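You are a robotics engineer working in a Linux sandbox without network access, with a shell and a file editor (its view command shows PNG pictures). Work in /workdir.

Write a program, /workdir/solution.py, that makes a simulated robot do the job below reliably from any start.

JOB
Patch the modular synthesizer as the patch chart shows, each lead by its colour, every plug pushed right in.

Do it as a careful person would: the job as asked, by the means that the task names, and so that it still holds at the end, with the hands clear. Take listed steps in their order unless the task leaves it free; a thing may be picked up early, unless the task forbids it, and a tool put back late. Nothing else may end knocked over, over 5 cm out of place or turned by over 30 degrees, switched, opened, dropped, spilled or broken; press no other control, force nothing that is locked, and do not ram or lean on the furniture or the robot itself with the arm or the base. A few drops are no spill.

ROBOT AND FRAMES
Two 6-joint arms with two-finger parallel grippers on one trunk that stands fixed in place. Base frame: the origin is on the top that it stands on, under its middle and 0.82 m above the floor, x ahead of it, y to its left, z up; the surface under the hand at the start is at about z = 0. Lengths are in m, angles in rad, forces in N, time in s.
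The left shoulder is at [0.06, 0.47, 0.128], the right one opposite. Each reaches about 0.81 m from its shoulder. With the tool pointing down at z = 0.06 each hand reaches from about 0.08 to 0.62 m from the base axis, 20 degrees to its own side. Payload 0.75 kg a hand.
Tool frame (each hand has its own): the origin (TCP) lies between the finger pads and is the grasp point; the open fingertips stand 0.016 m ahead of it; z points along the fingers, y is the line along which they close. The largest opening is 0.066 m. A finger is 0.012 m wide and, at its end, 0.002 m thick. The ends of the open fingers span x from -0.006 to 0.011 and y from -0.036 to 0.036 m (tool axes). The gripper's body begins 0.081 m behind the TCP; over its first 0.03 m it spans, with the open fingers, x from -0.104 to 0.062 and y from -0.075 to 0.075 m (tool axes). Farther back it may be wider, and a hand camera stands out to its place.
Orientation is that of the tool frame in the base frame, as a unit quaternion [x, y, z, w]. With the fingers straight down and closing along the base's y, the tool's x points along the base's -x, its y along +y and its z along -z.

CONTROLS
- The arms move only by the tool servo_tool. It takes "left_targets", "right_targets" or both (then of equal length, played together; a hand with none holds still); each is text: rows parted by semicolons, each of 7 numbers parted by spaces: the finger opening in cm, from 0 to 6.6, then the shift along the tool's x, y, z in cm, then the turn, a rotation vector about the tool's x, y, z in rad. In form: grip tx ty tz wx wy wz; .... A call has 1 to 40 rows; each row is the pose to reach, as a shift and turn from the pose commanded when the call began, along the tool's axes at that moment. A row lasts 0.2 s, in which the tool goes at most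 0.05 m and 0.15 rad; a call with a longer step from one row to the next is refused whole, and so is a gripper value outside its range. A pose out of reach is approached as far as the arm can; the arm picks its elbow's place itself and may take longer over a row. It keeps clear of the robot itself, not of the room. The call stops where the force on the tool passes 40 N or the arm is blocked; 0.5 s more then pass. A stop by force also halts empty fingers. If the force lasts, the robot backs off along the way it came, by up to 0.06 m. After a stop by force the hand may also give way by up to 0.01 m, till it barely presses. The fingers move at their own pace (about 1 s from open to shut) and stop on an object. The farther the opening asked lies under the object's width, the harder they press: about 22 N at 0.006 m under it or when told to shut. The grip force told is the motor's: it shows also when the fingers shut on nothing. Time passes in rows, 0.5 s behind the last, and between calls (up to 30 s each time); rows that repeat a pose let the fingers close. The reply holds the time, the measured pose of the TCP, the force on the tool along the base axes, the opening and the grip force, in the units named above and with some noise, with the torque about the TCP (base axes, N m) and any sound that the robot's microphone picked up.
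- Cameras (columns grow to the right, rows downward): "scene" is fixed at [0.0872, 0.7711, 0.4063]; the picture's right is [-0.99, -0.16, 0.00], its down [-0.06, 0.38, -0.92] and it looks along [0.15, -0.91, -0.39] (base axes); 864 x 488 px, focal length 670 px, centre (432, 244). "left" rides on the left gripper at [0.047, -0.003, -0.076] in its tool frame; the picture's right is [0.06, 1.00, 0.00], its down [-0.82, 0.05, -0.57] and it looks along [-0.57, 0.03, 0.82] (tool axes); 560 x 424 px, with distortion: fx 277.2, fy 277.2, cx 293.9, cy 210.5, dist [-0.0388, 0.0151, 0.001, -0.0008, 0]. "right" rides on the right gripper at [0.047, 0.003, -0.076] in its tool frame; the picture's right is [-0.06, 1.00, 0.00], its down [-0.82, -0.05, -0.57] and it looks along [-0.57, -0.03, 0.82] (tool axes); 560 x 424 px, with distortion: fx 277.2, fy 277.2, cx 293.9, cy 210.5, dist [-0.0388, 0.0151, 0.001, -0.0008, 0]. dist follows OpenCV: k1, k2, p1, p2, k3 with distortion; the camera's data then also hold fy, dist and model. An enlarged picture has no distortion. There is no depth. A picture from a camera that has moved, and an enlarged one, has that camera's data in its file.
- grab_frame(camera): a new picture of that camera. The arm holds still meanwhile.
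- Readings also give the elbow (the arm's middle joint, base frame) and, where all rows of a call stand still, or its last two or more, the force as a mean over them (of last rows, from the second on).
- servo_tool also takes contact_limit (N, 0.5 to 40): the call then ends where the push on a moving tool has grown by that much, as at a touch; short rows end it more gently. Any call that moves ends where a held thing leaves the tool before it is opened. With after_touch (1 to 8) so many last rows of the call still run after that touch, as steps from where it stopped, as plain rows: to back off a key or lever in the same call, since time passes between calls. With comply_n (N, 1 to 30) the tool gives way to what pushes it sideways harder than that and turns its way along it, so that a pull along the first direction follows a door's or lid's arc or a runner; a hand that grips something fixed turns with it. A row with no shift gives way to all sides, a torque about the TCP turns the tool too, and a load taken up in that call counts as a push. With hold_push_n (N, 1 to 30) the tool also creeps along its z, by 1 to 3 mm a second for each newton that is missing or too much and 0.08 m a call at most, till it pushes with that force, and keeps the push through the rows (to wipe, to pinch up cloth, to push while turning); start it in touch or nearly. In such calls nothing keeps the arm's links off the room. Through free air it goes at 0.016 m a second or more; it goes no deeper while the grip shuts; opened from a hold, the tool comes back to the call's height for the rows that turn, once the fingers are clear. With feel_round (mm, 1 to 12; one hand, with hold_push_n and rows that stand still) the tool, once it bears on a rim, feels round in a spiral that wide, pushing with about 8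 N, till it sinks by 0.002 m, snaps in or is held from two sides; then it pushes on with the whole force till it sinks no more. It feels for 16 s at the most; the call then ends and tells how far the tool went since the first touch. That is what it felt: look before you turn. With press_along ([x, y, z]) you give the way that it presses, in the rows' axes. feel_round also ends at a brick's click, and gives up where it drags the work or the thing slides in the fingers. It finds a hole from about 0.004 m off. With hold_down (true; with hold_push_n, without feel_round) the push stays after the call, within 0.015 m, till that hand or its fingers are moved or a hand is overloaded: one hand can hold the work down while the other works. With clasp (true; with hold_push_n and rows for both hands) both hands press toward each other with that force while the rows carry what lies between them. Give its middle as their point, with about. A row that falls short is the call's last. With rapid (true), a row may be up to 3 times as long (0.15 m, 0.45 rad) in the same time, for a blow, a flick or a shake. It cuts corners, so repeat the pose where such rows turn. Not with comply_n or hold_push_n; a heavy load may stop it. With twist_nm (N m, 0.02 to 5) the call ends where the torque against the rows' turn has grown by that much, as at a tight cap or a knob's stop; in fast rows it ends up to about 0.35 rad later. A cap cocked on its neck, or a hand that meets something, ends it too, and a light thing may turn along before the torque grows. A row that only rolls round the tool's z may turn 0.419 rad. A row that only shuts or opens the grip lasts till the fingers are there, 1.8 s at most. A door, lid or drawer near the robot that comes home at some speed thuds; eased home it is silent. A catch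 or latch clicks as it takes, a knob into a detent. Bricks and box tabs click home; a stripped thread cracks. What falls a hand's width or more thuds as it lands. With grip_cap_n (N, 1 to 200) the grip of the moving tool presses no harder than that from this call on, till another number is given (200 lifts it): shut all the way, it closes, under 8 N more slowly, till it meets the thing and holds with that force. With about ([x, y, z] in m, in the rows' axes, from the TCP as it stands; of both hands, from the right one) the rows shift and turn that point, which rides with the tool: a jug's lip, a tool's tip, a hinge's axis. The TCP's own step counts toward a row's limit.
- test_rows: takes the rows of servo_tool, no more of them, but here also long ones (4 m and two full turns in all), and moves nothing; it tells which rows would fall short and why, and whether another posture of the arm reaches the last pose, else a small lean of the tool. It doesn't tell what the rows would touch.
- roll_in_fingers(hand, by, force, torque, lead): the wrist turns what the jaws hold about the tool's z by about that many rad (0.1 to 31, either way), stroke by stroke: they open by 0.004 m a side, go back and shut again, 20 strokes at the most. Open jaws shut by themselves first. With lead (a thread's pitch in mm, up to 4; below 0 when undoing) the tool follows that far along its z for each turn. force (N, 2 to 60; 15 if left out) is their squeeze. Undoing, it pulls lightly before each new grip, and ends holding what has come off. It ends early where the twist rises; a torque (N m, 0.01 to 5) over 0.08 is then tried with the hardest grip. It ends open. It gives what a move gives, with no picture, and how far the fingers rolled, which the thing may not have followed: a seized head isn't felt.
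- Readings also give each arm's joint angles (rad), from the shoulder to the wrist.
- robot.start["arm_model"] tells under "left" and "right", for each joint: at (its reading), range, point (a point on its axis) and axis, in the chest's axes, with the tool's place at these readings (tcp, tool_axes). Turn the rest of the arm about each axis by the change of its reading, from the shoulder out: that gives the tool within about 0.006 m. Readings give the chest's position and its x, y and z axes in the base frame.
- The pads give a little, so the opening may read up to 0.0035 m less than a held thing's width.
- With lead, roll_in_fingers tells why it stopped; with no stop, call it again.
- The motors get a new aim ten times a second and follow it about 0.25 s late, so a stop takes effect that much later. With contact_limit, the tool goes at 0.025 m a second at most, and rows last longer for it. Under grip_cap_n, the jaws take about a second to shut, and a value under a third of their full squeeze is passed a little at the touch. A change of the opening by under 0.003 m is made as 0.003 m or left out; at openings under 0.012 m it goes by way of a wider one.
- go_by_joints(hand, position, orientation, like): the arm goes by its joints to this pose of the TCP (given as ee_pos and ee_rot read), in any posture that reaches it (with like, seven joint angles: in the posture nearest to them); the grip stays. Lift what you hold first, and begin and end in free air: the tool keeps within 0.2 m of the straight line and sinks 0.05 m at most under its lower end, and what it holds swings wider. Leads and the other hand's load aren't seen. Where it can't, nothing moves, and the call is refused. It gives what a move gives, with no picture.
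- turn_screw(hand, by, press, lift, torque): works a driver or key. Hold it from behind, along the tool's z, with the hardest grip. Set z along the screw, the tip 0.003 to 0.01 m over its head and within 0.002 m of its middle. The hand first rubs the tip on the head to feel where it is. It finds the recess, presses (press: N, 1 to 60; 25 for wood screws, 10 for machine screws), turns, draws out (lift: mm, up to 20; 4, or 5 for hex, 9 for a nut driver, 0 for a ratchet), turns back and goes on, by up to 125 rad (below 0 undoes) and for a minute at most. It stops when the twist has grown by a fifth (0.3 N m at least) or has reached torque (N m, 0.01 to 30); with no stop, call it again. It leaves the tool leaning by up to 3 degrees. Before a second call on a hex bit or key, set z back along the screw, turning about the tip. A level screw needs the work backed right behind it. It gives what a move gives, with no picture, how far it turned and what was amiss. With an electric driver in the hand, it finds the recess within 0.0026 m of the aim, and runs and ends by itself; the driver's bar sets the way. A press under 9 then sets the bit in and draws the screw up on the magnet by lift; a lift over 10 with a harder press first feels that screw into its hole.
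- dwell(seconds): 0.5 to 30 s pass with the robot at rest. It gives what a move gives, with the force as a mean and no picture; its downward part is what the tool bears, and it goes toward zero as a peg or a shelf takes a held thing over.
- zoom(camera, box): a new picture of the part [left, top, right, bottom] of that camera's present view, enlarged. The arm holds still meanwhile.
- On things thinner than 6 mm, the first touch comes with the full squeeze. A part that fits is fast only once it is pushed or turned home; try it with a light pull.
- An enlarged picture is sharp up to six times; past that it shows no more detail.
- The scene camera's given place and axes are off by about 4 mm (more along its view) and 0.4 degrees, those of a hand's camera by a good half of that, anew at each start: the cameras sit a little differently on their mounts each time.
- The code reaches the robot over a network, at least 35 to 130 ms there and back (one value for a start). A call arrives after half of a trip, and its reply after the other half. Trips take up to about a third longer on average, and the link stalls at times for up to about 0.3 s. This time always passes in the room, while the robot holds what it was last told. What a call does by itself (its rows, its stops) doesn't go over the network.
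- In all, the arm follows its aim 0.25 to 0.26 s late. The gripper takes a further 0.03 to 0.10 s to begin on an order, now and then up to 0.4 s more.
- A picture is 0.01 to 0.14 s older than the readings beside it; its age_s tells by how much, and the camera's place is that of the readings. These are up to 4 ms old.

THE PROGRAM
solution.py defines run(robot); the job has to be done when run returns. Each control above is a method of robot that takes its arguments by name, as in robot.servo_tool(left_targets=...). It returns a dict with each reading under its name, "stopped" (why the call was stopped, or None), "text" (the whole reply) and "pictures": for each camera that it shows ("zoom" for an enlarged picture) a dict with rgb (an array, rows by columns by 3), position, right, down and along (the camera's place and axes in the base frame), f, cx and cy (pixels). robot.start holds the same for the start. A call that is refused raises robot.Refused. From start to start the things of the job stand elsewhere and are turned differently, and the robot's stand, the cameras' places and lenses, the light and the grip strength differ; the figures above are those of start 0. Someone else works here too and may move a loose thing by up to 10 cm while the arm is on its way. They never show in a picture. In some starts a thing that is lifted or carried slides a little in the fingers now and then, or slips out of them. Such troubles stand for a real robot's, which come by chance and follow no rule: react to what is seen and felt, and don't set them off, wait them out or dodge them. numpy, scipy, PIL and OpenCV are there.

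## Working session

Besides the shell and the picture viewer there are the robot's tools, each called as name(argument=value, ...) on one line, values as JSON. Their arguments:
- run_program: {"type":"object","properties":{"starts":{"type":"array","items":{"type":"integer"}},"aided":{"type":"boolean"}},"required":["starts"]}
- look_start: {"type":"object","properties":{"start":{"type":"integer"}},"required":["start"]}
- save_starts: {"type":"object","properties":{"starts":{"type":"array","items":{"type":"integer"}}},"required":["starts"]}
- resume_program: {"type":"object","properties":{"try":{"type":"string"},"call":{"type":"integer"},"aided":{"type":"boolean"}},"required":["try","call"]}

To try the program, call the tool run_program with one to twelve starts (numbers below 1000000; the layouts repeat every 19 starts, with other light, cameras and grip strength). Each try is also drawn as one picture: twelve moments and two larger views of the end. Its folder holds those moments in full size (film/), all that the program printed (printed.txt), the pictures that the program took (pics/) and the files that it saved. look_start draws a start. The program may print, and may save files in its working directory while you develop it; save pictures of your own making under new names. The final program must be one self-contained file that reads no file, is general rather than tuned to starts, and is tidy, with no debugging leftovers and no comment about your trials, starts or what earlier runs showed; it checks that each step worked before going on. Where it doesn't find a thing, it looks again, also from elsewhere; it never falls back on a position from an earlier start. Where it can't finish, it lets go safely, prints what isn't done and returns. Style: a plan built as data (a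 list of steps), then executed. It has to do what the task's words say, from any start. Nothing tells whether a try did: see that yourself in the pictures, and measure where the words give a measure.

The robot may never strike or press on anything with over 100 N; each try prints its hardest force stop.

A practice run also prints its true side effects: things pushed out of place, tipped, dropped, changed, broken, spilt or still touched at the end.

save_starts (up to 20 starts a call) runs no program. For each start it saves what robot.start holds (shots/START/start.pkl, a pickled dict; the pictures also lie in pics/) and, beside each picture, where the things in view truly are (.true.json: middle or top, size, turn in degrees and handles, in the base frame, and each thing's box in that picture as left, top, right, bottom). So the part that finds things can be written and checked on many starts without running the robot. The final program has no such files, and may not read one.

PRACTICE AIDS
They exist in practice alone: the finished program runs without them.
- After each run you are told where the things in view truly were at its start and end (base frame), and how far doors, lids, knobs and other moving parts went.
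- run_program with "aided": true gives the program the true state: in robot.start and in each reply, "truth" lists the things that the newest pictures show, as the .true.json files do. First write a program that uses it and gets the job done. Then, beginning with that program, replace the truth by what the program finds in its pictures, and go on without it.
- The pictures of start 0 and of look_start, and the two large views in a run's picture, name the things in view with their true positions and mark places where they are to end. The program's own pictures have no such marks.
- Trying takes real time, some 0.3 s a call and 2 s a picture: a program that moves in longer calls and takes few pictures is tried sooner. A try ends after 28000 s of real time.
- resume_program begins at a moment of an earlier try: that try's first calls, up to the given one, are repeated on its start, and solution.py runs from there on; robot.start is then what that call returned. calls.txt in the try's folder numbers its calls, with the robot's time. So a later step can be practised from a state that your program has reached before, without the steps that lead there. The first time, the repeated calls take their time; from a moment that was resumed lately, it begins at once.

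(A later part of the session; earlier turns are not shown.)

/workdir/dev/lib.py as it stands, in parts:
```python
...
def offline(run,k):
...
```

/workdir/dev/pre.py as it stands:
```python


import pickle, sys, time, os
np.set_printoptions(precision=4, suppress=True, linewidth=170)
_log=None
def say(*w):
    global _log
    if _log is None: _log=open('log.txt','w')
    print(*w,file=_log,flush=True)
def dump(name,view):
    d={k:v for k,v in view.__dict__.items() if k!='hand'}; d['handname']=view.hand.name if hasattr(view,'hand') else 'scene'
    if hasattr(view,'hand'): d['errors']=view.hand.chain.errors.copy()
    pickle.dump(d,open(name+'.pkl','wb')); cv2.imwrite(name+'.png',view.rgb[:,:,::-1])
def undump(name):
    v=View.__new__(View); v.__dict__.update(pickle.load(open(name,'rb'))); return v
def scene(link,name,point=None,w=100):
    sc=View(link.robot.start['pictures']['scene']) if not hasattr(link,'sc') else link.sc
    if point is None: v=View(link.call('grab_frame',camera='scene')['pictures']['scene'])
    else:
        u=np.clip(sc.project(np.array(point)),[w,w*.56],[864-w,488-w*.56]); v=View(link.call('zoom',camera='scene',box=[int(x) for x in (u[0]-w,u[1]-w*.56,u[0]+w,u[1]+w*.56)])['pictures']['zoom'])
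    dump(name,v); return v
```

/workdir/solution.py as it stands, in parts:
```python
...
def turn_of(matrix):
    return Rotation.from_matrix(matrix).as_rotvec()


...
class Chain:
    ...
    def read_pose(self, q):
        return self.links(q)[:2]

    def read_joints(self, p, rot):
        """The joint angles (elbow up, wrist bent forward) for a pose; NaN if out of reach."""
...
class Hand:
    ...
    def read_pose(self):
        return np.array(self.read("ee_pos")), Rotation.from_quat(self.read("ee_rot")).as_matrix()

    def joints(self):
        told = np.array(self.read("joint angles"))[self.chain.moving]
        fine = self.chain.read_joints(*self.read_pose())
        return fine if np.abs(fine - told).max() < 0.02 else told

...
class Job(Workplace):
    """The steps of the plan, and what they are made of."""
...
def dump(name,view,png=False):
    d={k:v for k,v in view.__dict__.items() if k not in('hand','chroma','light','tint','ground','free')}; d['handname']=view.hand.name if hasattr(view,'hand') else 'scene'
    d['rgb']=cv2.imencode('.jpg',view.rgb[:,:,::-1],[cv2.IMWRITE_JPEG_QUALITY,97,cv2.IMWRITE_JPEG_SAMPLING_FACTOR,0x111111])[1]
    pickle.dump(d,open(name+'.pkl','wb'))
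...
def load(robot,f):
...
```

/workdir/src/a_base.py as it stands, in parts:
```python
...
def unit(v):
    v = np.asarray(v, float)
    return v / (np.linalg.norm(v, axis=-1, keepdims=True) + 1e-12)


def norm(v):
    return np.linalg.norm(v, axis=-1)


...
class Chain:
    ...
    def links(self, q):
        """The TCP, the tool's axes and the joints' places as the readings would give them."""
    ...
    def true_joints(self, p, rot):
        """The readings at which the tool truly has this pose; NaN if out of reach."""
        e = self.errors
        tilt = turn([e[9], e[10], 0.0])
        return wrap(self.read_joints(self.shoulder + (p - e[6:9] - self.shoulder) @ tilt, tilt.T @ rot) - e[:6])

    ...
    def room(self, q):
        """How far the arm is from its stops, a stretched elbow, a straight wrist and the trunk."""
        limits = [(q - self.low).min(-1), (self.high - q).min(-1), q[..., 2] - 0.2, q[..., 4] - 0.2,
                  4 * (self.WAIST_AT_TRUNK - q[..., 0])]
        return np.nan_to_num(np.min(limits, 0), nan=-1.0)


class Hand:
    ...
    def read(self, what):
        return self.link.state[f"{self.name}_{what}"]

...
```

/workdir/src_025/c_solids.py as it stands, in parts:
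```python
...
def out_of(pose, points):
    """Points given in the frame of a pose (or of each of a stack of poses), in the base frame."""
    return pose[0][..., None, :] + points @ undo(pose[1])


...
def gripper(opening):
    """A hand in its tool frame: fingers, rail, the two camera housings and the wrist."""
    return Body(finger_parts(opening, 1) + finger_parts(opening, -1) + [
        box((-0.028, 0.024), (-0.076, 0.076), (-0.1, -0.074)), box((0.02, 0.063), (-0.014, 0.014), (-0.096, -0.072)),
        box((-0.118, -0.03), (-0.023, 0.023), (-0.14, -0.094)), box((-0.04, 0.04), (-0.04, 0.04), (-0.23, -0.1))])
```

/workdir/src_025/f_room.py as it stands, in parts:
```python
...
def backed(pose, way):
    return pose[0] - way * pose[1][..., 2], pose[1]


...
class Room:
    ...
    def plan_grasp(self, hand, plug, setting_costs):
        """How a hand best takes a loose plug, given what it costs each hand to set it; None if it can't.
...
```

```bash
cd /workdir; cat > tmp/t1.py <<'E'
exec(open('/workdir/dev/lib.py').read())
for run,k,plug,c in (('027_start30',3,([.2153,-.3308,.0158],[-.43,-.68,-.59]),.3),('027_start22',3,([.2376,-.2762,.0195],[-.38,-.44,-.82]),.3)):
    job=offline(run,k); h=job.hands[1]; plug=np.array(plug[0]),unit(plug[1])
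    g=job.room.plan_grasp(h,plug,{'left':c,'right':c})
    for b in (0,.04,.05):
        pose=backed(g.pose,b); q=h.chain.true_joints(*pose); pts=out_of(pose,gripper(.024).points); J=h.chain.links(q)[2]
        d=norm((pts-h.chain.shoulder)[:,:2]); 
        print(run,b,q.round(2),'z',pose[1][:,2].round(2),'x',pose[1][:,0].round(2),'min r from base axis',d.min().round(3),pts[d.argmin()].round(3),'from trunk',norm(pts[:,:2]).min().round(3),'elbow',J[2].round(2),'wrist',J[4].round(2))
print(h.chain.points)
E
python3 tmp/t1.py; grep -h "REPLY.*reach" runs/027_start30/log.txt | cut -c1-200; grep -h -B2 "REPLY.*reach" runs/027_start30/log.txt | grep -v REPLY | cut -c1-150; grep -il "body" runs/0*/printed.txt runs/0*/log.txt | head -20
```

```text
027_start30 0 [ 0.57 -0.45  2.77  0.39  0.48  2.41] z [ 0.19  0.31 -0.93] x [0.5  0.79 0.36] min r from base axis 0.055 [ 0.112 -0.452  0.121] from trunk 0.328 elbow [-0.   -0.51  0.42] wrist [ 0.18 -0.39  0.22]
027_start30 0.04 [ 0.52 -0.64  2.73  0.32  0.72  2.46] z [ 0.19  0.31 -0.93] x [0.5  0.79 0.36] min r from base axis 0.044 [ 0.104 -0.464  0.158] from trunk 0.335 elbow [-0.05 -0.54  0.4 ] wrist [ 0.17 -0.41  0.26]
027_start30 0.05 [ 0.5  -0.68  2.71  0.31  0.78  2.47] z [ 0.19  0.31 -0.93] x [0.5  0.79 0.36] min r from base axis 0.042 [ 0.102 -0.467  0.167] from trunk 0.337 elbow [-0.07 -0.54  0.4 ] wrist [ 0.17 -0.41  0.27]
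027_start22 0 [ 0.29  0.05  2.4   0.88  1.05 -1.68] z [-0.33  0.56 -0.76] x [-0.25 -0.83 -0.5 ] min r from base axis 0.189 [ 0.204 -0.348  0.136] from trunk 0.349 elbow [ 0.13 -0.45  0.42] wrist [ 0.31 -0.39  0.19]
027_start22 0.04 [ 0.2  -0.02  2.35  0.79  1.19 -1.63] z [-0.33  0.56 -0.76] x [-0.25 -0.83 -0.5 ] min r from base axis 0.186 [ 0.217 -0.37   0.166] from trunk 0.374 elbow [ 0.11 -0.46  0.43] wrist [ 0.33 -0.42  0.22]
027_start22 0.05 [ 0.18 -0.03  2.33  0.78  1.22 -1.62] z [-0.33  0.56 -0.76] x [-0.25 -0.83 -0.5 ] min r from base axis 0.186 [ 0.221 -0.376  0.174] from trunk 0.381 elbow [ 0.11 -0.46  0.43] wrist [ 0.33 -0.42  0.23]
[[ 0.0599 -0.4701  0.08  ]
 [ 0.0599 -0.4701  0.128 ]
 [ 0.1384 -0.3729  0.4072]
 [ 0.2633 -0.218   0.4274]
 [ 0.3258 -0.1406  0.4376]
 [ 0.3248 -0.1415  0.3328]]
[433 672s] REPLY None ["right hand out of reach,approached as far as the arm can: row 3 (row 3: the arm would meet the robot's body; short by 0.005 m and 0.0 rad)"]
[471 767s] REPLY None ["right hand out of reach,approached as far as the arm can: row 5 (row 5: the arm would meet the robot's body; short by 0.004 m and 0.0 rad)"]
[497 819s] REPLY None ["right hand out of reach,approached as far as the arm can: row 1 (row 1: the arm would meet the robot's body; short by 0.016 m and 0.017 rad)"]
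[528 889s] REPLY None ["right hand out of reach,approached as far as the arm can: row 2 (row 2: the arm would meet the robot's body; short by 0.005 m and 0.017 rad)"]
[554 948s] REPLY None ["right hand out of reach,approached as far as the arm can: row 9 (row 9: the arm would meet the robot's body; short by 0.012 m and 0.0 rad)"]
[587 1017s] REPLY None ["right hand out of reach,approached as far as the arm can: row 5 (row 5: the arm would meet the robot's body; short by 0.005 m and 0.0 rad)"]
[616 1078s] REPLY None ["right hand out of reach,approached as far as the arm can: row 1 (row 1: the arm would meet the robot's body; short by 0.014 m and 0.017 rad)"]
[652 1153s] REPLY None ["right hand out of reach,approached as far as the arm can: row 1 (row 1: the arm would meet the robot's body; short by 0.016 m and 0.0 rad)"]
[680 1205s] REPLY None ["right hand out of reach,approached as far as the arm can: row 1 (row 1: the arm would meet the robot's body; short by 0.014 m and 0.017 rad)"]
[428 666s]  measure [75,74] ([ 215.3,-330.8, 15.8],[-0.43,-0.68,-0.59],'d',[ 0.7,0.4,-1.5],[0.98,0.97])
[428 666s]  grasp right ((2.2),'[-9.3 0. 14.9][-75.  0.]',(0.024)) {'left': (0.3),'right': (0.3)}
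--
[467 750s]  measure [82,81] ([ 215.5,-330.7, 16.2],[-0.43,-0.68,-0.59],'d',[ -3.9,16.4,-17.2],[0.97,0.98])
[467 750s]  grasp right ((2.5),'[11.5 0. 11.3][-75.  0.]',(0.024)) {'left': (0.3),'right': (0.3)}
--
[494 815s]  measure [87,86] ([ 214.9,-330.7, 15.4],[-0.43,-0.68,-0.59],'d',[ 0.,1.2,-6.6],[0.98,0.93])
[494 815s]  grasp right ((2.3),'[11.5 0. 11.3][-75.  0.]',(0.024)) {'left': (0.3),'right': (0.5)}
--
[527 887s]  measure [94,93] ([ 215.2,-330.7, 16.7],[-0.43,-0.68,-0.6 ],'d',[ 1.1,-3.1,3.6],[0.97,0.9 ])
[527 887s]  grasp right ((2.3),'[11.5 0. 11.3][-75.  0.]',(0.024)) {'left': (0.3),'right': (0.5)}
--
[551 935s]  measure [99,98] ([ 216.2,-330.3, 16. ],[-0.42,-0.66,-0.63],'d',[ 1.8,1.7,-6.4],[0.9,0.98])
[551 935s]  grasp right ((2.5),'[11.5 0. 11.3][-75.  0.]',(0.024)) {'left': (0.2),'right': (0.6)}
--
[582 1009s]  measure [105,104] ([ 215.5,-330.8, 15.5],[-0.43,-0.68,-0.59],'d',[ 2.6,0.2,-9.3],[0.98,0.9 ])
[582 1009s]  grasp right ((2.2),'[-9.3 0. 14.9][-75.  0.]',(0.024)) {'left': (0.3),'right': (0.3)}
--
[613 1075s]  measure [110,109] ([ 215.1,-330.7, 15.5],[-0.43,-0.68,-0.59],'d',[-0.3,-0.5,-2.2],[0.98,0.97])
[613 1075s]  grasp right ((2.3),'[11.5 0. 11.3][-75.  0.]',(0.024)) {'left': (0.3),'right': (0.5)}
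--
[649 1150s]  measure [117,116] ([ 215.3,-331., 15.6],[-0.43,-0.68,-0.59],'d',[ 0.8,-0.6,-3.7],[0.98,0.98])
[649 1150s]  grasp right ((2.3),'[11.5 0. 11.3][-75.  0.]',(0.024)) {'left': (0.3),'right': (0.4)}
--
[677 1202s]  measure [123,122] ([ 215.3,-330.6, 15.6],[-0.43,-0.68,-0.59],'d',[ 0.7,0.2,-3.4],[0.97,0.98])
[677 1202s]  grasp right ((2.2),'[11.5 0. 11.3][-75.  0.]',(0.024)) {'left': (0.2),'right': (0.3)}
runs/009_start0/log.txt
runs/027_start22/log.txt
runs/027_start25/log.txt
runs/027_start30/log.txt
```

View /workdir/runs/027_start30/film.png

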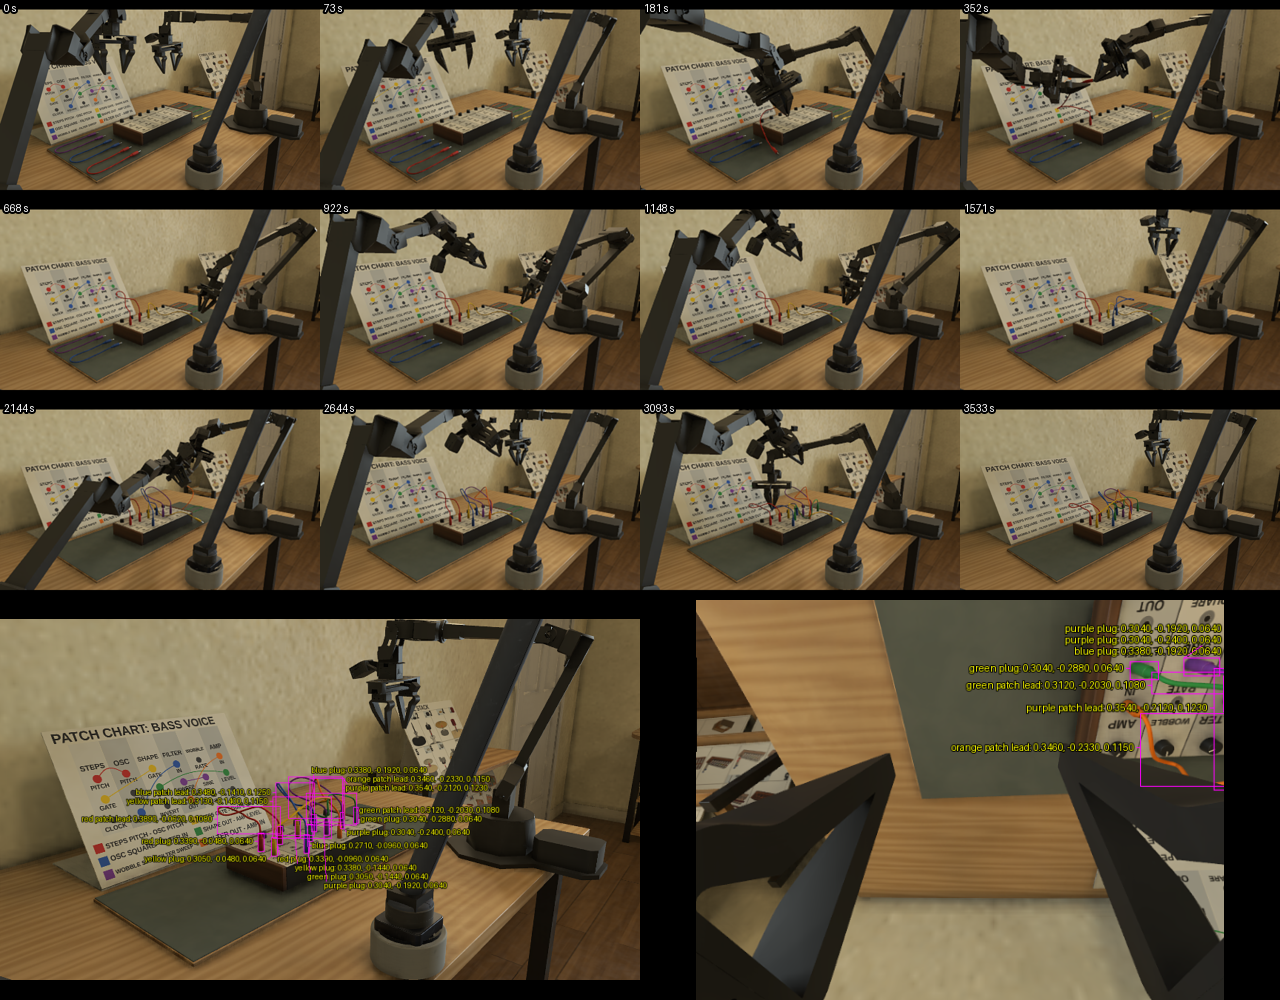

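```bash
cd /workdir; (cat src/*.py; cat <<'E'
import pickle
def run(robot):
    st=pickle.load(open('/workdir/runs/027_start22/state00.pkl','rb'))[0]['start0']
    class R: pass
    r=R(); r.start=st; job=Job(r); job.link.robot=robot; job.link.state=robot.start
    rng=np.random.default_rng(1); out=[]
    h=job.hands[1]; p0,r0=h.read_pose(); n=200000
    rot=Rotation.from_quat(rng.normal(size=(n,4))).as_matrix(); p=rng.uniform([.08,-.55,.02],[.4,-.05,.35],(n,3))
    q=h.chain.read_joints(p,rot); ok=(h.chain.room(q)>0.08)&(rot[:,2,2]<0.1)&(np.abs(q[:,3])<1.9)&((q[:,2]>2.0)|(rng.random(n)<.15))
    for i in np.flatnonzero(ok)[:700]:
        path=np.linspace(h.joints(),q[i],9)[1:]; P,Rr=h.chain.read_pose(path)
        rows=[np.r_[6.6,100*r0.T@(a-p0),turn_of(r0.T@b)] for a,b in zip(P,Rr)]
        try: t=robot.test_rows(right_targets='; '.join(' '.join(f'{x:.4f}' for x in row) for row in rows))['text']
        except robot.Refused as e: t='REFUSED '+str(e)
        out.append((path,t))
    pickle.dump((out,job.hands[0].joints()),open('probe.pkl','wb'))
    print(out[0][1][:300])
E
) > solution.py
```

```text
(no output)
```

resume_program(try="027_start22", call=2)

```text
start 22: the program ran to its end; ended at 61 s after 700 calls; force stops 0; side effects: none; picture: runs/028_start22/film.png
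truly, at the start (base frame, m): red patch lead middle [0.226, 0.193, 0.01]; red plug middle [0.204, 0.099, 0.013], turned 96.0 degrees; red plug middle [0.248, 0.1, 0.013], turned 55.0 degrees; yellow patch lead middle [0.227, -0.403, 0.01]; yellow plug middle [0.249, -0.309, 0.013], turned 130.0 degrees; blue patch lead middle [0.318, 0.193, 0.01]; blue plug middle [0.296, 0.1, 0.013], turned 149.0 degrees; blue plug middle [0.34, 0.1, 0.013], turned 47.0 degrees; green patch lead middle [0.319, -0.403, 0.01]; green plug middle [0.297, -0.309, 0.013], turned 96.0 degrees; green plug middle [0.341, -0.309, 0.013], turned 100.0 degrees; purple patch lead middle [0.41, 0.194, 0.01]; purple plug middle [0.388, 0.1, 0.013], turned 96.0 degrees; purple plug middle [0.432, 0.1, 0.013], turned 138.0 degrees; orange patch lead middle [0.411, -0.403, 0.01]; orange plug middle [0.389, -0.309, 0.013], turned 109.0 degrees
truly, at the end (base frame, m): red patch lead middle [0.226, 0.193, 0.01]; red plug middle [0.204, 0.099, 0.013], turned 96.0 degrees; red plug middle [0.248, 0.1, 0.013], turned 55.0 degrees; yellow patch lead middle [0.227, -0.403, 0.01]; yellow plug middle [0.205, -0.31, 0.013], turned 107.0 degrees; yellow plug middle [0.249, -0.309, 0.013], turned 130.0 degrees; blue patch lead middle [0.318, 0.193, 0.01]; blue plug middle [0.296, 0.1, 0.013], turned 149.0 degrees; blue plug middle [0.34, 0.1, 0.013], turned 47.0 degrees; green patch lead middle [0.319, -0.403, 0.01]; green plug middle [0.297, -0.309, 0.013], turned 96.0 degrees; green plug middle [0.341, -0.309, 0.013], turned 100.0 degrees; purple patch lead middle [0.41, 0.194, 0.01]; purple plug middle [0.388, 0.1, 0.013], turned 96.0 degrees; purple plug middle [0.432, 0.1, 0.013], turned 138.0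 degrees; orange patch lead middle [0.411, -0.403, 0.01]
right hand would fall short: row 7, 8 (row 7: the arm would meet the robot's body; short by 0.048 m and 0.332 rad; no clear posture reaches the last pose from here)
```

```bash
cd /workdir; ls; wc -l src/*.py; cat dev/build.sh; cat dev/wrap.py
```

```text
dev
pics
runs
shots
solution.py
src
src_021
src_025
start0
tmp
   424 src/a_base.py
   275 src/b_panel.py
    60 src/c_solids.py
   221 src/d_plug.py
    64 src/d_plug2.py
    62 src/e_chart.py
   412 src/f_room.py
   729 src/g_job.py
  2247 total
#!/bin/bash
# usage: build.sh STEPS [RESUME] 
cd /workdir; (cat src/*.py dev/wrap.py; echo "STEPS=${1:-99}; RESUME='${2}'; SCENE=${SCENE:-1}") > solution.py; python3 -c "import ast;ast.parse(open('solution.py').read())"


import pickle, sys, time, os, traceback
np.set_printoptions(precision=3, suppress=True, linewidth=200)
_log=None; _n=[0,0]; _job=[None]; _print=say
def log(*w):
    global _log
    if _log is None: _log=open('log.txt','w')
    j=_job[0]; print((' '.join(map(str,(f"[{_n[0]} {j.link.state['t']:.0f}s]" if j else '',*w)))).replace('np.float64','').replace('array','').replace('np.','').replace('([','[').replace('])',']').replace('  ',' ').replace(' ,',',').replace(', ',','),file=_log,flush=True)
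def say(*w):
    log('SAY',*w); _print(*w)
def dump(name,view,png=False):
    d={k:v for k,v in view.__dict__.items() if k not in('hand','chroma','light','tint','ground','free')}; d['handname']=view.hand.name if hasattr(view,'hand') else 'scene'
    d['rgb']=cv2.imencode('.jpg',view.rgb[:,:,::-1],[cv2.IMWRITE_JPEG_QUALITY,97,cv2.IMWRITE_JPEG_SAMPLING_FACTOR,0x111111])[1]
    pickle.dump(d,open(name+'.pkl','wb'))
def mm(x): return np.round(np.asarray(x)*1000,1)
def desc(h): return f"{mm(h[0])}{np.round(np.degrees([np.arctan2(h[1][0],h[1][2]),h[1][1]]))}"
_call=Link.call
def call(self,control,**a):
    r=_call(self,control,**a); _n[0]+=1
    ex=[l for l in r['text'].split('\n') if not l.startswith(('t:','left_','right_','chest','left joints','right joints'))]
    if r.get('stopped') or (control=='servo_tool' and any(k in r['text'] for k in('out of reach','thud','click','sound'))): log('REPLY',r.get('stopped'),ex)
    return r
Link.call=call
_look=Hand.look
def look(self,*a):
    v=_look(self,*a); _n[1]+=1; v.n=_n[1]; dump(f'v{v.n:03d}',v); return v
Hand.look=look
def scene(job,tag):
    if not SCENE: return
    sc=View(job.scene0); u=np.clip(sc.project(job.panel.centre+[0,0,.05]),[230,130],[864-230,488-130])
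    v=job.link.call('zoom',camera='scene',box=[int(x) for x in (u[0]-230,u[1]-130,u[0]+230,u[1]+130)])['pictures']['zoom']
    cv2.imwrite(f's{_n[0]:04d}_{tag}.jpg',v['rgb'][:,:,::-1])
def _mark(views,colour,fit,guess):
    for v in views: v.fit=fit; v.colour=colour; v.guess=guess; dump(f'v{v.n:03d}',v)
_measure=measure_plug
def measure_plug(views,colour,guess):
    p=_measure(views,colour,guess)
    q=None if p is None else fit_plug(views,colour,p,(.001,.001,.02),.001)[1][0]
    log('  measure',[v.n for v in views],None if p is None else (mm(p[0]),np.round(p[1],2),'d',mm(p[0]-guess[0]),np.round(q,2)))
    _mark(views,colour,p or guess,guess); return p
_mpin=measure_pin
def measure_pin(views,colour,guess):
    p,s=_mpin(views,colour,guess); q=fit_plug(views,colour,p,(.001,.001,.02),.001,True)[1]
    log('  pin',[v.n for v in views],s,'dtip',mm(p[0]+PIN*p[1]-guess[0]-PIN*guess[1]),np.round(q[0],1),np.round(q[2],1),'shift',[None if v.shift is None else mm(v.shift[:2]) for v in views][:2])
    _mark(views,colour,p,guess); return p,s
_mseat=measure_seat
def measure_seat(views,colour,place):
    h=_mseat(views,colour,place); log('  seat',name_of(colour),[v.n for v in views],h and mm(h)); _mark(views,colour,(place+(h or 0)*UP,-UP),(place,-UP)); return h
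_trace=trace_cord
def trace_cord(views,colour,*a,**k):
    c,s=_trace(views,colour,*a,**k); log('  trace',name_of(colour),[v.n for v in views],len(a),round(s,2),'zmax',mm(c[:,2].max()),'mid',mm(c[len(c)//2]).round())
    for v in views: v.cords=dict(getattr(v,'cords',{}),**{name_of(colour):c}); dump(f'v{v.n:03d}',v)
    return c,s
_search=search_plugs
def search_plugs(views,colour,near,within,*a):
    r=_search(views,colour,near,within,*a); im=[likeness(v,colour) for v in views]
    log('  search',name_of(colour),[v.n for v in views],[(mm(p[0]).round().tolist(),np.round(p[1],1).tolist(),round(float(plug_scores(views,im,middle_of(p)[None],p[1][None])[0]),2)) for p in r]); return r
def traced(name,after=None,shot=False):
    f=getattr(Job,name)
    def g(self,*a,**k):
        if not after: log(name,*[getattr(x,'name',x) for x in a if isinstance(x,(Hand,Lead)) or (isinstance(x,tuple) and isinstance(x[0],int))])
        r=f(self,*a,**k)
        if after: log('  '+name,after(self,a,r))
        if shot: scene(self,name)
        return r
    setattr(Job,name,g)
for _m in('calibrate','read_chart','find_leads','survey','locate','press_again','lay_down','recover','plug_in','inspect','examine','pull_free','tidy'): traced(_m)
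for _m in('pick_up','hand_over','set_plug'): traced(_m,shot=True)
traced('dress')
traced('close_on',lambda s,a,r:(a[0].name,desc(a[1]),'w',a[0].read('width'),'at',mm(a[0].pose()[0]),'z',np.round(a[0].pose()[1][:,2],2),'err',mm(a[0].pose()[0]-a[2][0])))
traced('sight_pin',lambda s,a,r:(a[0].name,desc(a[0].hold)))
traced('pull_cord',lambda s,a,r:mm(r),shot=True)
_sg=Hand.set_grip
def sg(self,o):
    _sg(self,o)
    if o==0 and sys._getframe(1).f_code.co_name=='pull_cord': log('  cord width',self.name,self.read('width'),mm(self.pose()[0]),np.round(self.pose()[1][:,2],2))
Hand.set_grip=sg
_route=Room.route
def route(self,hand,goal):
    p=_route(self,hand,goal)
    if p is None: log('  no route',hand.name)
    else:
        pose=hand.chain.true_pose(p); b=brush(pose,hand.opening(),self.cords_for(hand),0.03); st=0 if hand.hold is None else self.stretch(to_world(pose,hand.hold)).max()
        if b.max()>0.9 or st>.2: log('  route',hand.name,sys._getframe(2).f_code.co_name,len(p),'brush',[(i,round(x,1)) for i,x in enumerate(b) if x>.9][:8],'stretch',round(st,3))
    return p
Room.route=route
_sink=Hand.sink
def sink(self,depth,tip):
    f=lambda:(lambda a,b:mm(a+b@tip))(*self.pose()); a=f(); _sink(self,depth,tip); log('  sink',a,f())
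Hand.sink=sink
_pg=Room.plan_grasp
def pg(self,hand,plug,c):
    g=_pg(self,hand,plug,c); log('  grasp',hand.name,g and (round(g.cost,1),desc(g.hold),g.opening),{k:round(v,1) for k,v in c.items()}); return g
Room.plan_grasp=pg
traced('stray',lambda s,a,r:mm(r))
_miss=Hand.miss; _ms=[]
def miss(self,*a):
    m=_miss(self,*a); c=sys._getframe(1).f_code.co_name
    if c=='close_on' or (c=='settle' and sys._getframe(2).f_code.co_name=='close_on'):
        if not _ms or norm(_ms[-1]-m)>1e-6: _ms.append(m)
        if c=='close_on':
            if norm(m)>.0015: log('  misses',self.name,[mm(x).tolist() for x in _ms],'lead',mm(self.lead[1:3]).tolist())
            _ms.clear()
    return m
Hand.miss=miss
traced('enter',lambda s,a,r:(r,mm(s.height(*a)),a[0].read('contact_force'),'x',np.round(a[2][:,0],2)))
traced('push',lambda s,a,r:(mm(s.height(*a[:3])),a[0].read('contact_force')))
traced('place_panel',lambda s,a,r:(r,mm(s.panel.stand)))
_say0=say
def say(*w):
    e=sys.exc_info()[1]
    if e is not None and not isinstance(e,Trouble): log(traceback.format_exc())
    _say0(*w)
def save(job,k):
    link=job.link; robot=link.robot; link.robot=None; st=link.state; link.state={k:v for k,v in st.items() if k!='pictures'}
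    pickle.dump(({k:v for k,v in job.__dict__.items() if k not in('hands','link','room','leads','panel')}|{'panel':job.panel.stand,'readings':link.state},
        [{k:v for k,v in h.__dict__.items() if k not in('link','other','chain','lens')}|{'errors':h.chain.errors} for h in job.hands],
        [l.__dict__ for l in job.leads],None,_n,None),open(f'state{k:02d}.pkl','wb'))
    link.robot=robot; link.state=st; log('STATE',k,'call',_n[0])
def load(robot,f):
    d,hs,ls,pl,n,_=pickle.load(open(f,'rb'))
    class R: pass
    r=R(); r.start=d['start0']; job=Job(r); job.link.robot=robot; job.link.state=robot.start; job.__dict__.update(d); job.panel=Panel(*job.panel)
    for h,x in zip(job.hands,hs): h.chain.errors=x.pop('errors'); h.__dict__.update(x)
    job.leads=[Lead(l['colour'],*l['jacks']) for l in ls]
    for a,l in zip(job.leads,ls): a.__dict__.update(l)
    if pl is not None: job.plugged=set(pl)
    _n[:]=n; job.refurnish(); return job
def steps(job,k):
    for _ in range(ROUNDS):
        if not job.undone(): break
        for step in job.patch_steps():
            if step[0]=='plug_in':
                if k: save(job,k)
                if k>=STEPS: return
                k+=1
            execute(job,[step])
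    execute(job,[('withdraw',)]); save(job,k+1); _print('undone',[(l.name,j) for l,j in job.undone()])
def run(robot):
    try:
        if RESUME:
            job=_job[0]=load(robot,RESUME); k=int(RESUME[-6:-4])
            if 'experiment' in globals(): return experiment(job)
        else:
            job=_job[0]=Job(robot); job.start0=robot.start; job.scene0=robot.start['pictures']['scene']; k=0
            assert all(any(execute(job,[(s,)]) for _ in range(ROUNDS)) for s in ("calibrate","read_chart","find_leads"))
            log('panel',job.panel.stand,'white',[h.white for h in job.hands],'chart',job.chart[[0,2,4,6]].tolist()); log([(l.name,np.round(abs(l.colour),2),l.place,len(l.loose)) for l in job.leads]); save(job,0)
        steps(job,k)
    except Exception:
        log(traceback.format_exc()); print(traceback.format_exc()[-600:])
```

```bash
cd /workdir; cat src/a_base.py
```

```text
"""Patch a modular synthesizer as its patch chart shows.

The panel's jacks serve as the target on which both arms and their cameras are calibrated.
Each plug is picked up where it lies and passed between the hands until one holds it upright.
That hand sets it over its jack and pushes it home while the other hand's camera watches.
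"""
import collections
import copy
import functools
import itertools

import cv2
import numpy as np
from scipy import ndimage
from scipy.spatial import ConvexHull, cKDTree
from scipy.spatial.distance import cdist
from scipy.spatial.transform import Rotation

HANDS = ("left", "right")
X, Y, UP = np.eye(3)

# The synthesizer, in its own frame: origin in the middle of the panel, x towards the knobs.
PANEL_Z = 0.054
MAT_Z = 0.008
HALF_CASE = np.array([0.075, 0.154])
JACKS = {(c, r): np.array([0.0145 - 0.034 * r, 0.12 - 0.048 * c, 0.0])
         for c in range(6) for r in range(3)}
GRID = np.array(list(JACKS.values()))
KNOBS = np.array([[0.061, 0.12 - 0.048 * c, 0.006] for c in range(6)])
RING_RADIUS = 0.0056


class Trouble(Exception):
    """A step did not work out."""


def say(*words):
    print(*words, flush=True)


# ---------------------------------------------------------------- geometry
# Most of these work on single vectors and rotations as well as on stacks of them.

def unit(v):
    v = np.asarray(v, float)
    return v / (np.linalg.norm(v, axis=-1, keepdims=True) + 1e-12)


def norm(v):
    return np.linalg.norm(v, axis=-1)


def dot(u, v):
    return np.sum(u * v, axis=-1)


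def apply(rot, v):
    return (rot @ np.asarray(v)[..., None])[..., 0]


def undo(rot):
    return np.swapaxes(rot, -1, -2)


def turn(vector):
    return cv2.Rodrigues(np.asarray(vector, float))[0]


def turn_of(matrix):
    return Rotation.from_matrix(matrix).as_rotvec()


def spin(axis, angle):
    x, y, z = axis
    cross, angle = np.array([[0, -z, y], [z, 0, -x], [-y, x, 0]]), np.asarray(angle)[..., None, None]
    return np.eye(3) + np.sin(angle) * cross + (1 - np.cos(angle)) * (cross @ cross)


def wrap(angle):
    return (angle + np.pi) % (2 * np.pi) - np.pi


def angle_about(axis, u, v):
    return np.arctan2(np.cross(u, v) @ axis, dot(u, v) - (u @ axis) * (v @ axis))


def tool_axes(heading, pitch=0.0, roll=0.0):
    """Fingers down with the tool's x along `heading`, then pitched about y and rolled about x."""
    return spin(UP, heading) @ np.diag([1.0, -1.0, -1.0]) @ spin(Y, pitch) @ spin(X, roll)


def beyond(value, limit):
    return np.maximum(value - limit, 0.0)


def gauss_newton(residuals, x, steps, rounds):
    """Least squares with a numerical Jacobian; returns the solution and its information matrix."""
    x = np.array(x, float)
    for _ in range(rounds):
        e = residuals(x)
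        jac = np.array([(residuals(x + d) - e) / h for d, h in zip(np.diag(steps), steps)]).T
        info = jac.T @ jac
        x -= np.linalg.solve(info, jac.T @ e)
    return x, info


class View:
    """A picture with the place and the axes (right, down, along) of its camera."""

    def __init__(self, picture, place=None, axes=None):
        told = np.array([picture[k] for k in ("right", "down", "along")], float).T
        self.told_place = np.array(picture["position"], float)
        self.told_axes = Rotation.from_matrix(told).as_matrix()
        self.place = self.told_place if place is None else place
        self.axes = self.told_axes if axes is None else axes
        self.rgb = np.asarray(picture["rgb"])
        self.size = np.array(self.rgb.shape[1::-1])
        self.focal = np.array([picture["f"], picture.get("fy", picture["f"])], float)
        self.centre = np.array([picture["cx"], picture["cy"]], float) - 0.5
        self.dist = np.array(picture.get("dist", np.zeros(5)), float)

    def project(self, points, place=None, axes=None):
        d = (points - (self.place if place is None else place)) @ (self.axes if axes is None else axes)
        x, y = np.moveaxis(d[..., :2] / np.maximum(d[..., 2:], 1e-4), -1, 0)
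        k1, k2, p1, p2, k3 = self.dist
        r = np.minimum(x * x + y * y, 3.0)
        g = 1 + r * (k1 + r * (k2 + r * k3))
        bent = [x * g + 2 * p1 * x * y + p2 * (r + 2 * np.minimum(x * x, 3.0)),
                y * g + 2 * p2 * x * y + p1 * (r + 2 * np.minimum(y * y, 3.0))]
        return np.stack(bent, -1) * self.focal + self.centre

    def rays(self, pixels):
        flat = ((np.asarray(pixels, float) - self.centre) / self.focal).reshape(-1, 1, 2)
        flat = cv2.undistortPoints(flat, np.eye(3), self.dist)[:, 0]
        return unit(np.c_[flat, np.ones(len(flat))] @ self.axes.T)

    def on_level(self, pixels, z):
        rays = self.rays(pixels)
        return self.place + rays * ((z - self.place[2]) / np.minimum(rays[:, 2:], -1e-3))

    def shows(self, pixels, margin=0):
        return np.all((pixels >= margin) & (pixels <= self.size - 1 - margin), axis=-1)

    def sample(self, image, points):
        """The image's values where an (m, n, 3) array of points falls; zero outside."""
        pixels = np.clip(self.project(points), -1e4, 1e4).astype(np.float32)
        return cv2.remap(image, pixels[..., 0], pixels[..., 1], cv2.INTER_LINEAR)

    def grey(self):
        return self.rgb.astype(np.float32).mean(2)


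def level_map(centre, axes, half, step):
    """Points of a level raster about `centre`; rows run along the first axis."""
    a, b = (np.arange(-round(h / step), round(h / step) + 1) * step for h in half)
    return centre + a[:, None, None] * axes[:, 0] + b[None, :, None] * axes[:, 1]


# ---------------------------------------------------------------- the arms

class Chain:
    """One arm's kinematics, and the errors between its readings and the truth.

    The errors are six joint offsets, the shift and tilt of the arm's foot, and the shift and
    turn of the camera on its mount.
    """
    SPREAD = np.array([0.05] * 6 + [0.005] * 3 + [0.01] * 2 + [0.002] * 3 + [0.003] * 3)
    WAIST_AT_TRUNK = 1.335

    def __init__(self, start, hand):
        model = start["arm_model"][hand]
        chest, origin = np.array(start["chest axes"], float).T, np.array(start["chest position"])
        moving = [i for i, axis in enumerate(model["axis"]) if norm(axis) > 0.5]
        self.moving = moving
        self.at = np.array(model["at"])[moving]
        self.low, self.high = np.array(model["range"])[moving].T
        self.points = np.array(model["point"])[moving] @ chest.T + origin
        self.axes = unit(np.array(model["axis"])[moving] @ chest.T)
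        self.tcp = chest @ model["tcp"] + origin
        self.tool = Rotation.from_matrix(chest @ np.array(model["tool_axes"]).T).as_matrix()
        self.shoulder = self.points[1]
        self.errors = np.zeros(len(self.SPREAD))

    def links(self, q):
        """The TCP, the tool's axes and the joints' places as the readings would give them."""
        rot, shift, joints = np.eye(3), np.zeros(np.shape(q)[:-1] + (3,)), []
        for axis, point, angle in zip(self.axes, self.points, (q - self.at).T):
            joints.append(rot @ point + shift)
            rot = rot @ spin(axis, angle)
            shift = joints[-1] - rot @ point
        return rot @ self.tcp + shift, rot @ self.tool, joints

    def read_pose(self, q):
        return self.links(q)[:2]

    def read_joints(self, p, rot):
        """The joint angles (elbow up, wrist bent forward) for a pose; NaN if out of reach."""
        a, (_, shoulder, elbow, _, wrist, _) = self.axes, self.points
        change = rot @ self.tool.T
        goal = p + change @ (wrist - self.tcp) - shoulder
        upper, fore = elbow - shoulder, wrist - elbow
        bend = (dot(goal, goal) - upper @ upper - fore @ fore) / (2 * norm(upper) * norm(fore))
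        now = angle_about(a[2], upper, fore)
        t2 = np.sign(now) * np.arccos(np.where(np.abs(bend) <= 1, bend, np.nan)) - now
        t0 = angle_about(a[0], wrist - shoulder, goal)
        t1 = angle_about(a[1], upper + spin(a[2], t2) @ fore, apply(spin(a[0], -t0), goal))
        rest = undo(spin(a[0], t0) @ spin(a[1], t1) @ spin(a[2], t2)) @ change
        last = rest @ a[5]
        t4 = np.arccos(np.clip(last @ a[3], -1, 1)) - self.at[4]
        t3 = angle_about(a[3], spin(a[4], t4) @ a[5], last)
        rest = undo(spin(a[3], t3) @ spin(a[4], t4)) @ rest
        t5 = angle_about(a[5], a[4], rest @ a[4])
        return wrap(self.at + np.stack([t0, t1, t2, t3, t4, t5], -1))

    def true_pose(self, q, errors=None):
        e = self.errors if errors is None else errors
        p, rot = self.read_pose(q + e[:6])
        tilt = turn([e[9], e[10], 0.0])
        return self.shoulder + (p - self.shoulder) @ tilt.T + e[6:9], tilt @ rot

    def true_joints(self, p, rot):
        """The readings at which the tool truly has this pose; NaN if out of reach."""
        e = self.errors
        tilt = turn([e[9], e[10], 0.0])
        return wrap(self.read_joints(self.shoulder + (p - e[6:9] - self.shoulder) @ tilt, tilt.T @ rot) - e[:6])

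    def true_camera(self, q, place, axes, errors=None):
        """Where a hand camera truly is whose place and axes are told so at the readings q."""
        e = self.errors if errors is None else errors
        (p0, r0), (p, rot) = self.read_pose(q), self.true_pose(q, e)
        return p + rot @ (r0.T @ (place - p0) + e[11:14]), rot @ turn(e[14:17]) @ r0.T @ axes

    def jacobian(self, q, point):
        """How a point of the tool frame moves with each joint."""
        p, rot = self.true_pose(q + 1e-5 * np.eye(7, 6))
        places = p + rot @ point
        return (places[:6] - places[6]).T / 1e-5

    def forearm(self, q):
        """Points along the forearm and the wrist."""
        p, _, joints = self.links(q)
        elbow, wrist = joints[2], joints[4]
        return np.stack([elbow + s * (wrist - elbow) for s in (0.2, 0.4, 0.6, 0.8, 1)] + [0.8 * wrist + 0.2 * p], -2)

    def room(self, q):
        """How far the arm is from its stops, a stretched elbow, a straight wrist and the trunk."""
        limits = [(q - self.low).min(-1), (self.high - q).min(-1), q[..., 2] - 0.2, q[..., 4] - 0.2,
                  4 * (self.WAIST_AT_TRUNK - q[..., 0])]
        return np.nan_to_num(np.min(limits, 0), nan=-1.0)


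class Hand:
    """Moves one arm in true coordinates.

    Friction makes every joint stop short of its command.  The command therefore leads the goal
    by a sag and half a dead band for each joint, which are learnt from move to move.
    """
    HALF_BAND = np.array([0.002, 0.019, 0.007, 0.004, 0.005, 0.003])

    def __init__(self, link, name):
        self.link, self.name = link, name
        self.chain = Chain(link.state, name)
        self.grip = min(link.state[name + "_width"], 0.066)
        self.command = self.read_pose()
        self.lead = np.c_[np.zeros(6), self.HALF_BAND]
        self.doubt = np.array([np.diag([h, h / 3]) ** 2 for h in self.HALF_BAND])
        self.way = np.zeros(6)
        self.white, self.other, self.hold, self.parked = np.ones(3), None, None, None
        self.lens = View(link.state["pictures"][name])
        p, rot = self.read_pose()
        self.mount = rot.T @ (self.lens.told_place - p), rot.T @ self.lens.told_axes

    def read(self, what):
        return self.link.state[f"{self.name}_{what}"]

    def read_pose(self):
        return np.array(self.read("ee_pos")), Rotation.from_quat(self.read("ee_rot")).as_matrix()

    def joints(self):
        told = np.array(self.read("joint angles"))[self.chain.moving]
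        fine = self.chain.read_joints(*self.read_pose())
        return fine if np.abs(fine - told).max() < 0.02 else told

    def pose(self):
        return self.chain.true_pose(self.joints())

    def opening(self):
        return round(self.read("width"), 3)

    def grips_plug(self):
        """Whether the fingers are shut on something as thick as a plug's pin or barrel."""
        return self.grip == 0.0 and 0.0008 < self.read("width") < 0.0115

    def camera_at(self, p, rot):
        e = self.chain.errors
        return p + rot @ (self.mount[0] + e[11:14]), rot @ turn(e[14:17]) @ self.mount[1]

    def servo(self, poses):
        """Send poses, given like the readings, as the rows of one call."""
        p0, r0 = self.command
        rows = [np.r_[100 * self.grip, 100 * r0.T @ (p - p0), turn_of(r0.T @ rot)] for p, rot in poses]
        text = "; ".join(" ".join(f"{x:.5f}" for x in row) for row in rows)
        reply = self.link.call("servo_tool", **{self.name + "_targets": text})
        self.command = poses[-1]
        stopped = reply["stopped"] or ("out of reach" if "out of reach" in reply["text"] else None)
        if stopped:
            self.take_up_command()
            raise Trouble(f"the {self.name} hand was stopped: {stopped}")

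    def take_up_command(self):
        """Give the present pose as an absolute command, so that the command is known again."""
        self.command, self.way = self.read_pose(), np.zeros(6)
        p, rot = self.chain.read_pose(self.joints() + self.lead[:, 0])
        try:
            self.link.call("go_by_joints", hand=self.name, position=list(p), like=self.read("joint angles"),
                           orientation=list(Rotation.from_matrix(rot).as_quat()))
            self.command = p, rot
        except Trouble:
            self.doubt[:, 0, 0] += (2 * self.HALF_BAND) ** 2

        self.grip = opening
        self.servo([self.command] * 2)

    def follow(self, path, pace=0.03):
        """Follow a path of joint readings."""
        before = self.joints()
        poses, q = [self.command], before
        for goal in path:
            self.way = np.where(np.abs(goal - q) > 0.0007, np.sign(goal - q), self.way)
            q = np.where(np.abs(goal - q) > 0.0007, goal, q)
            aim = goal + self.lead[:, 0] + self.lead[:, 1] * self.way
            (p0, r0), (p, rot) = poses[-1], self.chain.read_pose(aim)
            twist = turn_of(r0.T @ rot)
            count = int(max(norm(p - p0) / pace, norm(twist) / 0.14)) + 1
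            poses += [(p0 + (p - p0) * i / count, r0 @ turn(twist * i / count)) for i in range(1, count + 1)]
        poses = poses[1:] + poses[-1:]
        for i in range(0, len(poses), 21):
            self.servo(poses[i:i + 21])
        self.learn(path[-1] - self.joints(), np.abs(path[-1] - before).max())

    def rest(self):
        """Put the command in the middle of the dead bands, so that the arm doesn't creep."""
        self.way = np.zeros(6)
        self.servo([self.chain.read_pose(self.joints() + self.lead[:, 0])])

    def sink(self, depth, point):
        """Lower a point of the tool by the shoulder alone.  The other joints rest, lest they slip."""
        q = self.joints()
        rate = -1 / self.chain.jacobian(q, point)[2, 1]
        self.way = np.eye(6)[1] * np.sign(rate)
        steps = [0.0] + [self.lead[1, 1] + abs(rate) * depth * share for share in (0.0, 0.3, 0.6, 1.0, 1.0)]
        self.servo([self.chain.read_pose(q + self.lead[:, 0] + self.way * step) for step in steps])

    def learn(self, short, travel):
        for j, h in enumerate(self.HALF_BAND):
            self.doubt[j] += np.diag([0.0007 ** 2 + min(travel, 1.0) * (h / 2) ** 2, min(travel, 1.0) * (h / 6) ** 2])
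            seen = np.array([1.0, self.way[j]])
            gain = self.doubt[j] @ seen / (seen @ self.doubt[j] @ seen + 0.0015 ** 2)
            self.lead[j] += gain * np.clip(short[j], -3 * h - 0.01, 3 * h + 0.01)
            self.lead[j, 1] = np.clip(self.lead[j, 1], 0.3 * h, 1.6 * h)
            self.doubt[j] -= np.outer(gain, seen @ self.doubt[j])

    def move(self, p, rot, pace=0.03):
        """Go a short way in a straight line."""
        p0, r0 = self.pose()
        twist = turn_of(r0.T @ rot)
        shares = np.linspace(0, 1, int(max(norm(p - p0) / (0.9 * pace), norm(twist) / 0.11)) + 2)[1:]
        path = self.chain.true_joints(p0 + shares[:, None] * (p - p0), r0 @ spin(unit(twist), shares * norm(twist)))
        if self.chain.room(path).min() < min(0.0, self.chain.room(self.joints())) - 0.02:
            raise Trouble(f"the {self.name} hand can't reach {np.round(p, 3)}")
        self.follow(path, pace)

    def miss(self, p, rot, point):
        """How far a point of the tool frame is from where the pose (p, rot) has it."""
        now, axes = self.pose()
        return now + axes @ point - p - rot @ point

    def settle(self, p, rot, within, point, tries):
        """Correct the pose until a point of the tool frame is that near its goal."""
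        for _ in range(tries):
            if np.abs(self.miss(p, rot, point)).max() > within:
                self.move(p, rot)

    def look(self, point=None, width=None):
        """A picture of the hand's camera: whole, or enlarged to `width` metres about `point`."""
        if point is None:
            view = View(self.link.call("grab_frame", camera=self.name)["pictures"][self.name])
        else:
            place, axes = self.camera_at(*self.pose())
            size = self.lens.size
            half = np.clip(width / norm(point - place) * self.lens.focal[0] / size[0], 0.17, 1.0) * size / 2
            middle = np.clip(self.lens.project(point, place, axes), half, size - half)
            box = [int(round(x)) for x in np.r_[middle - half, middle + half]]
            view = View(self.link.call("zoom", camera=self.name, box=box)["pictures"]["zoom"])
        view.hand, view.joints, view.opening, view.white = self, self.joints(), self.read("width"), self.white
        view.place, view.axes = self.chain.true_camera(view.joints, view.told_place, view.told_axes)
        view.tool_axes = view.axes @ self.camera_at(np.zeros(3), np.eye(3))[1].T
        view.tcp = view.place - self.camera_at(np.zeros(3), view.tool_axes)[0]
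        view.hands = [((view.tcp, view.tool_axes), self.opening()), (self.other.pose(), self.other.opening())]
        return view

    def imagine(self, q, opening, other):
        """The view from a posture, without a picture; `other` is the other hand's posture and opening."""
        view, pose = copy.copy(self.lens), self.chain.true_pose(q)
        view.place, view.axes = self.camera_at(*pose)
        view.hands = [(pose, opening), (self.other.chain.true_pose(other[0]), other[1])]
        return view


class Link:
    """Calls the robot and keeps its latest readings."""

    def __init__(self, robot):
        self.robot, self.state = robot, robot.start

    def call(self, control, **arguments):
        try:
            reply = getattr(self.robot, control)(**arguments)
        except self.robot.Refused as refusal:
            raise Trouble(f"{control} was refused: {refusal}") from refusal
        if "left_ee_pos" in reply:
            self.state = reply
        return reply
```

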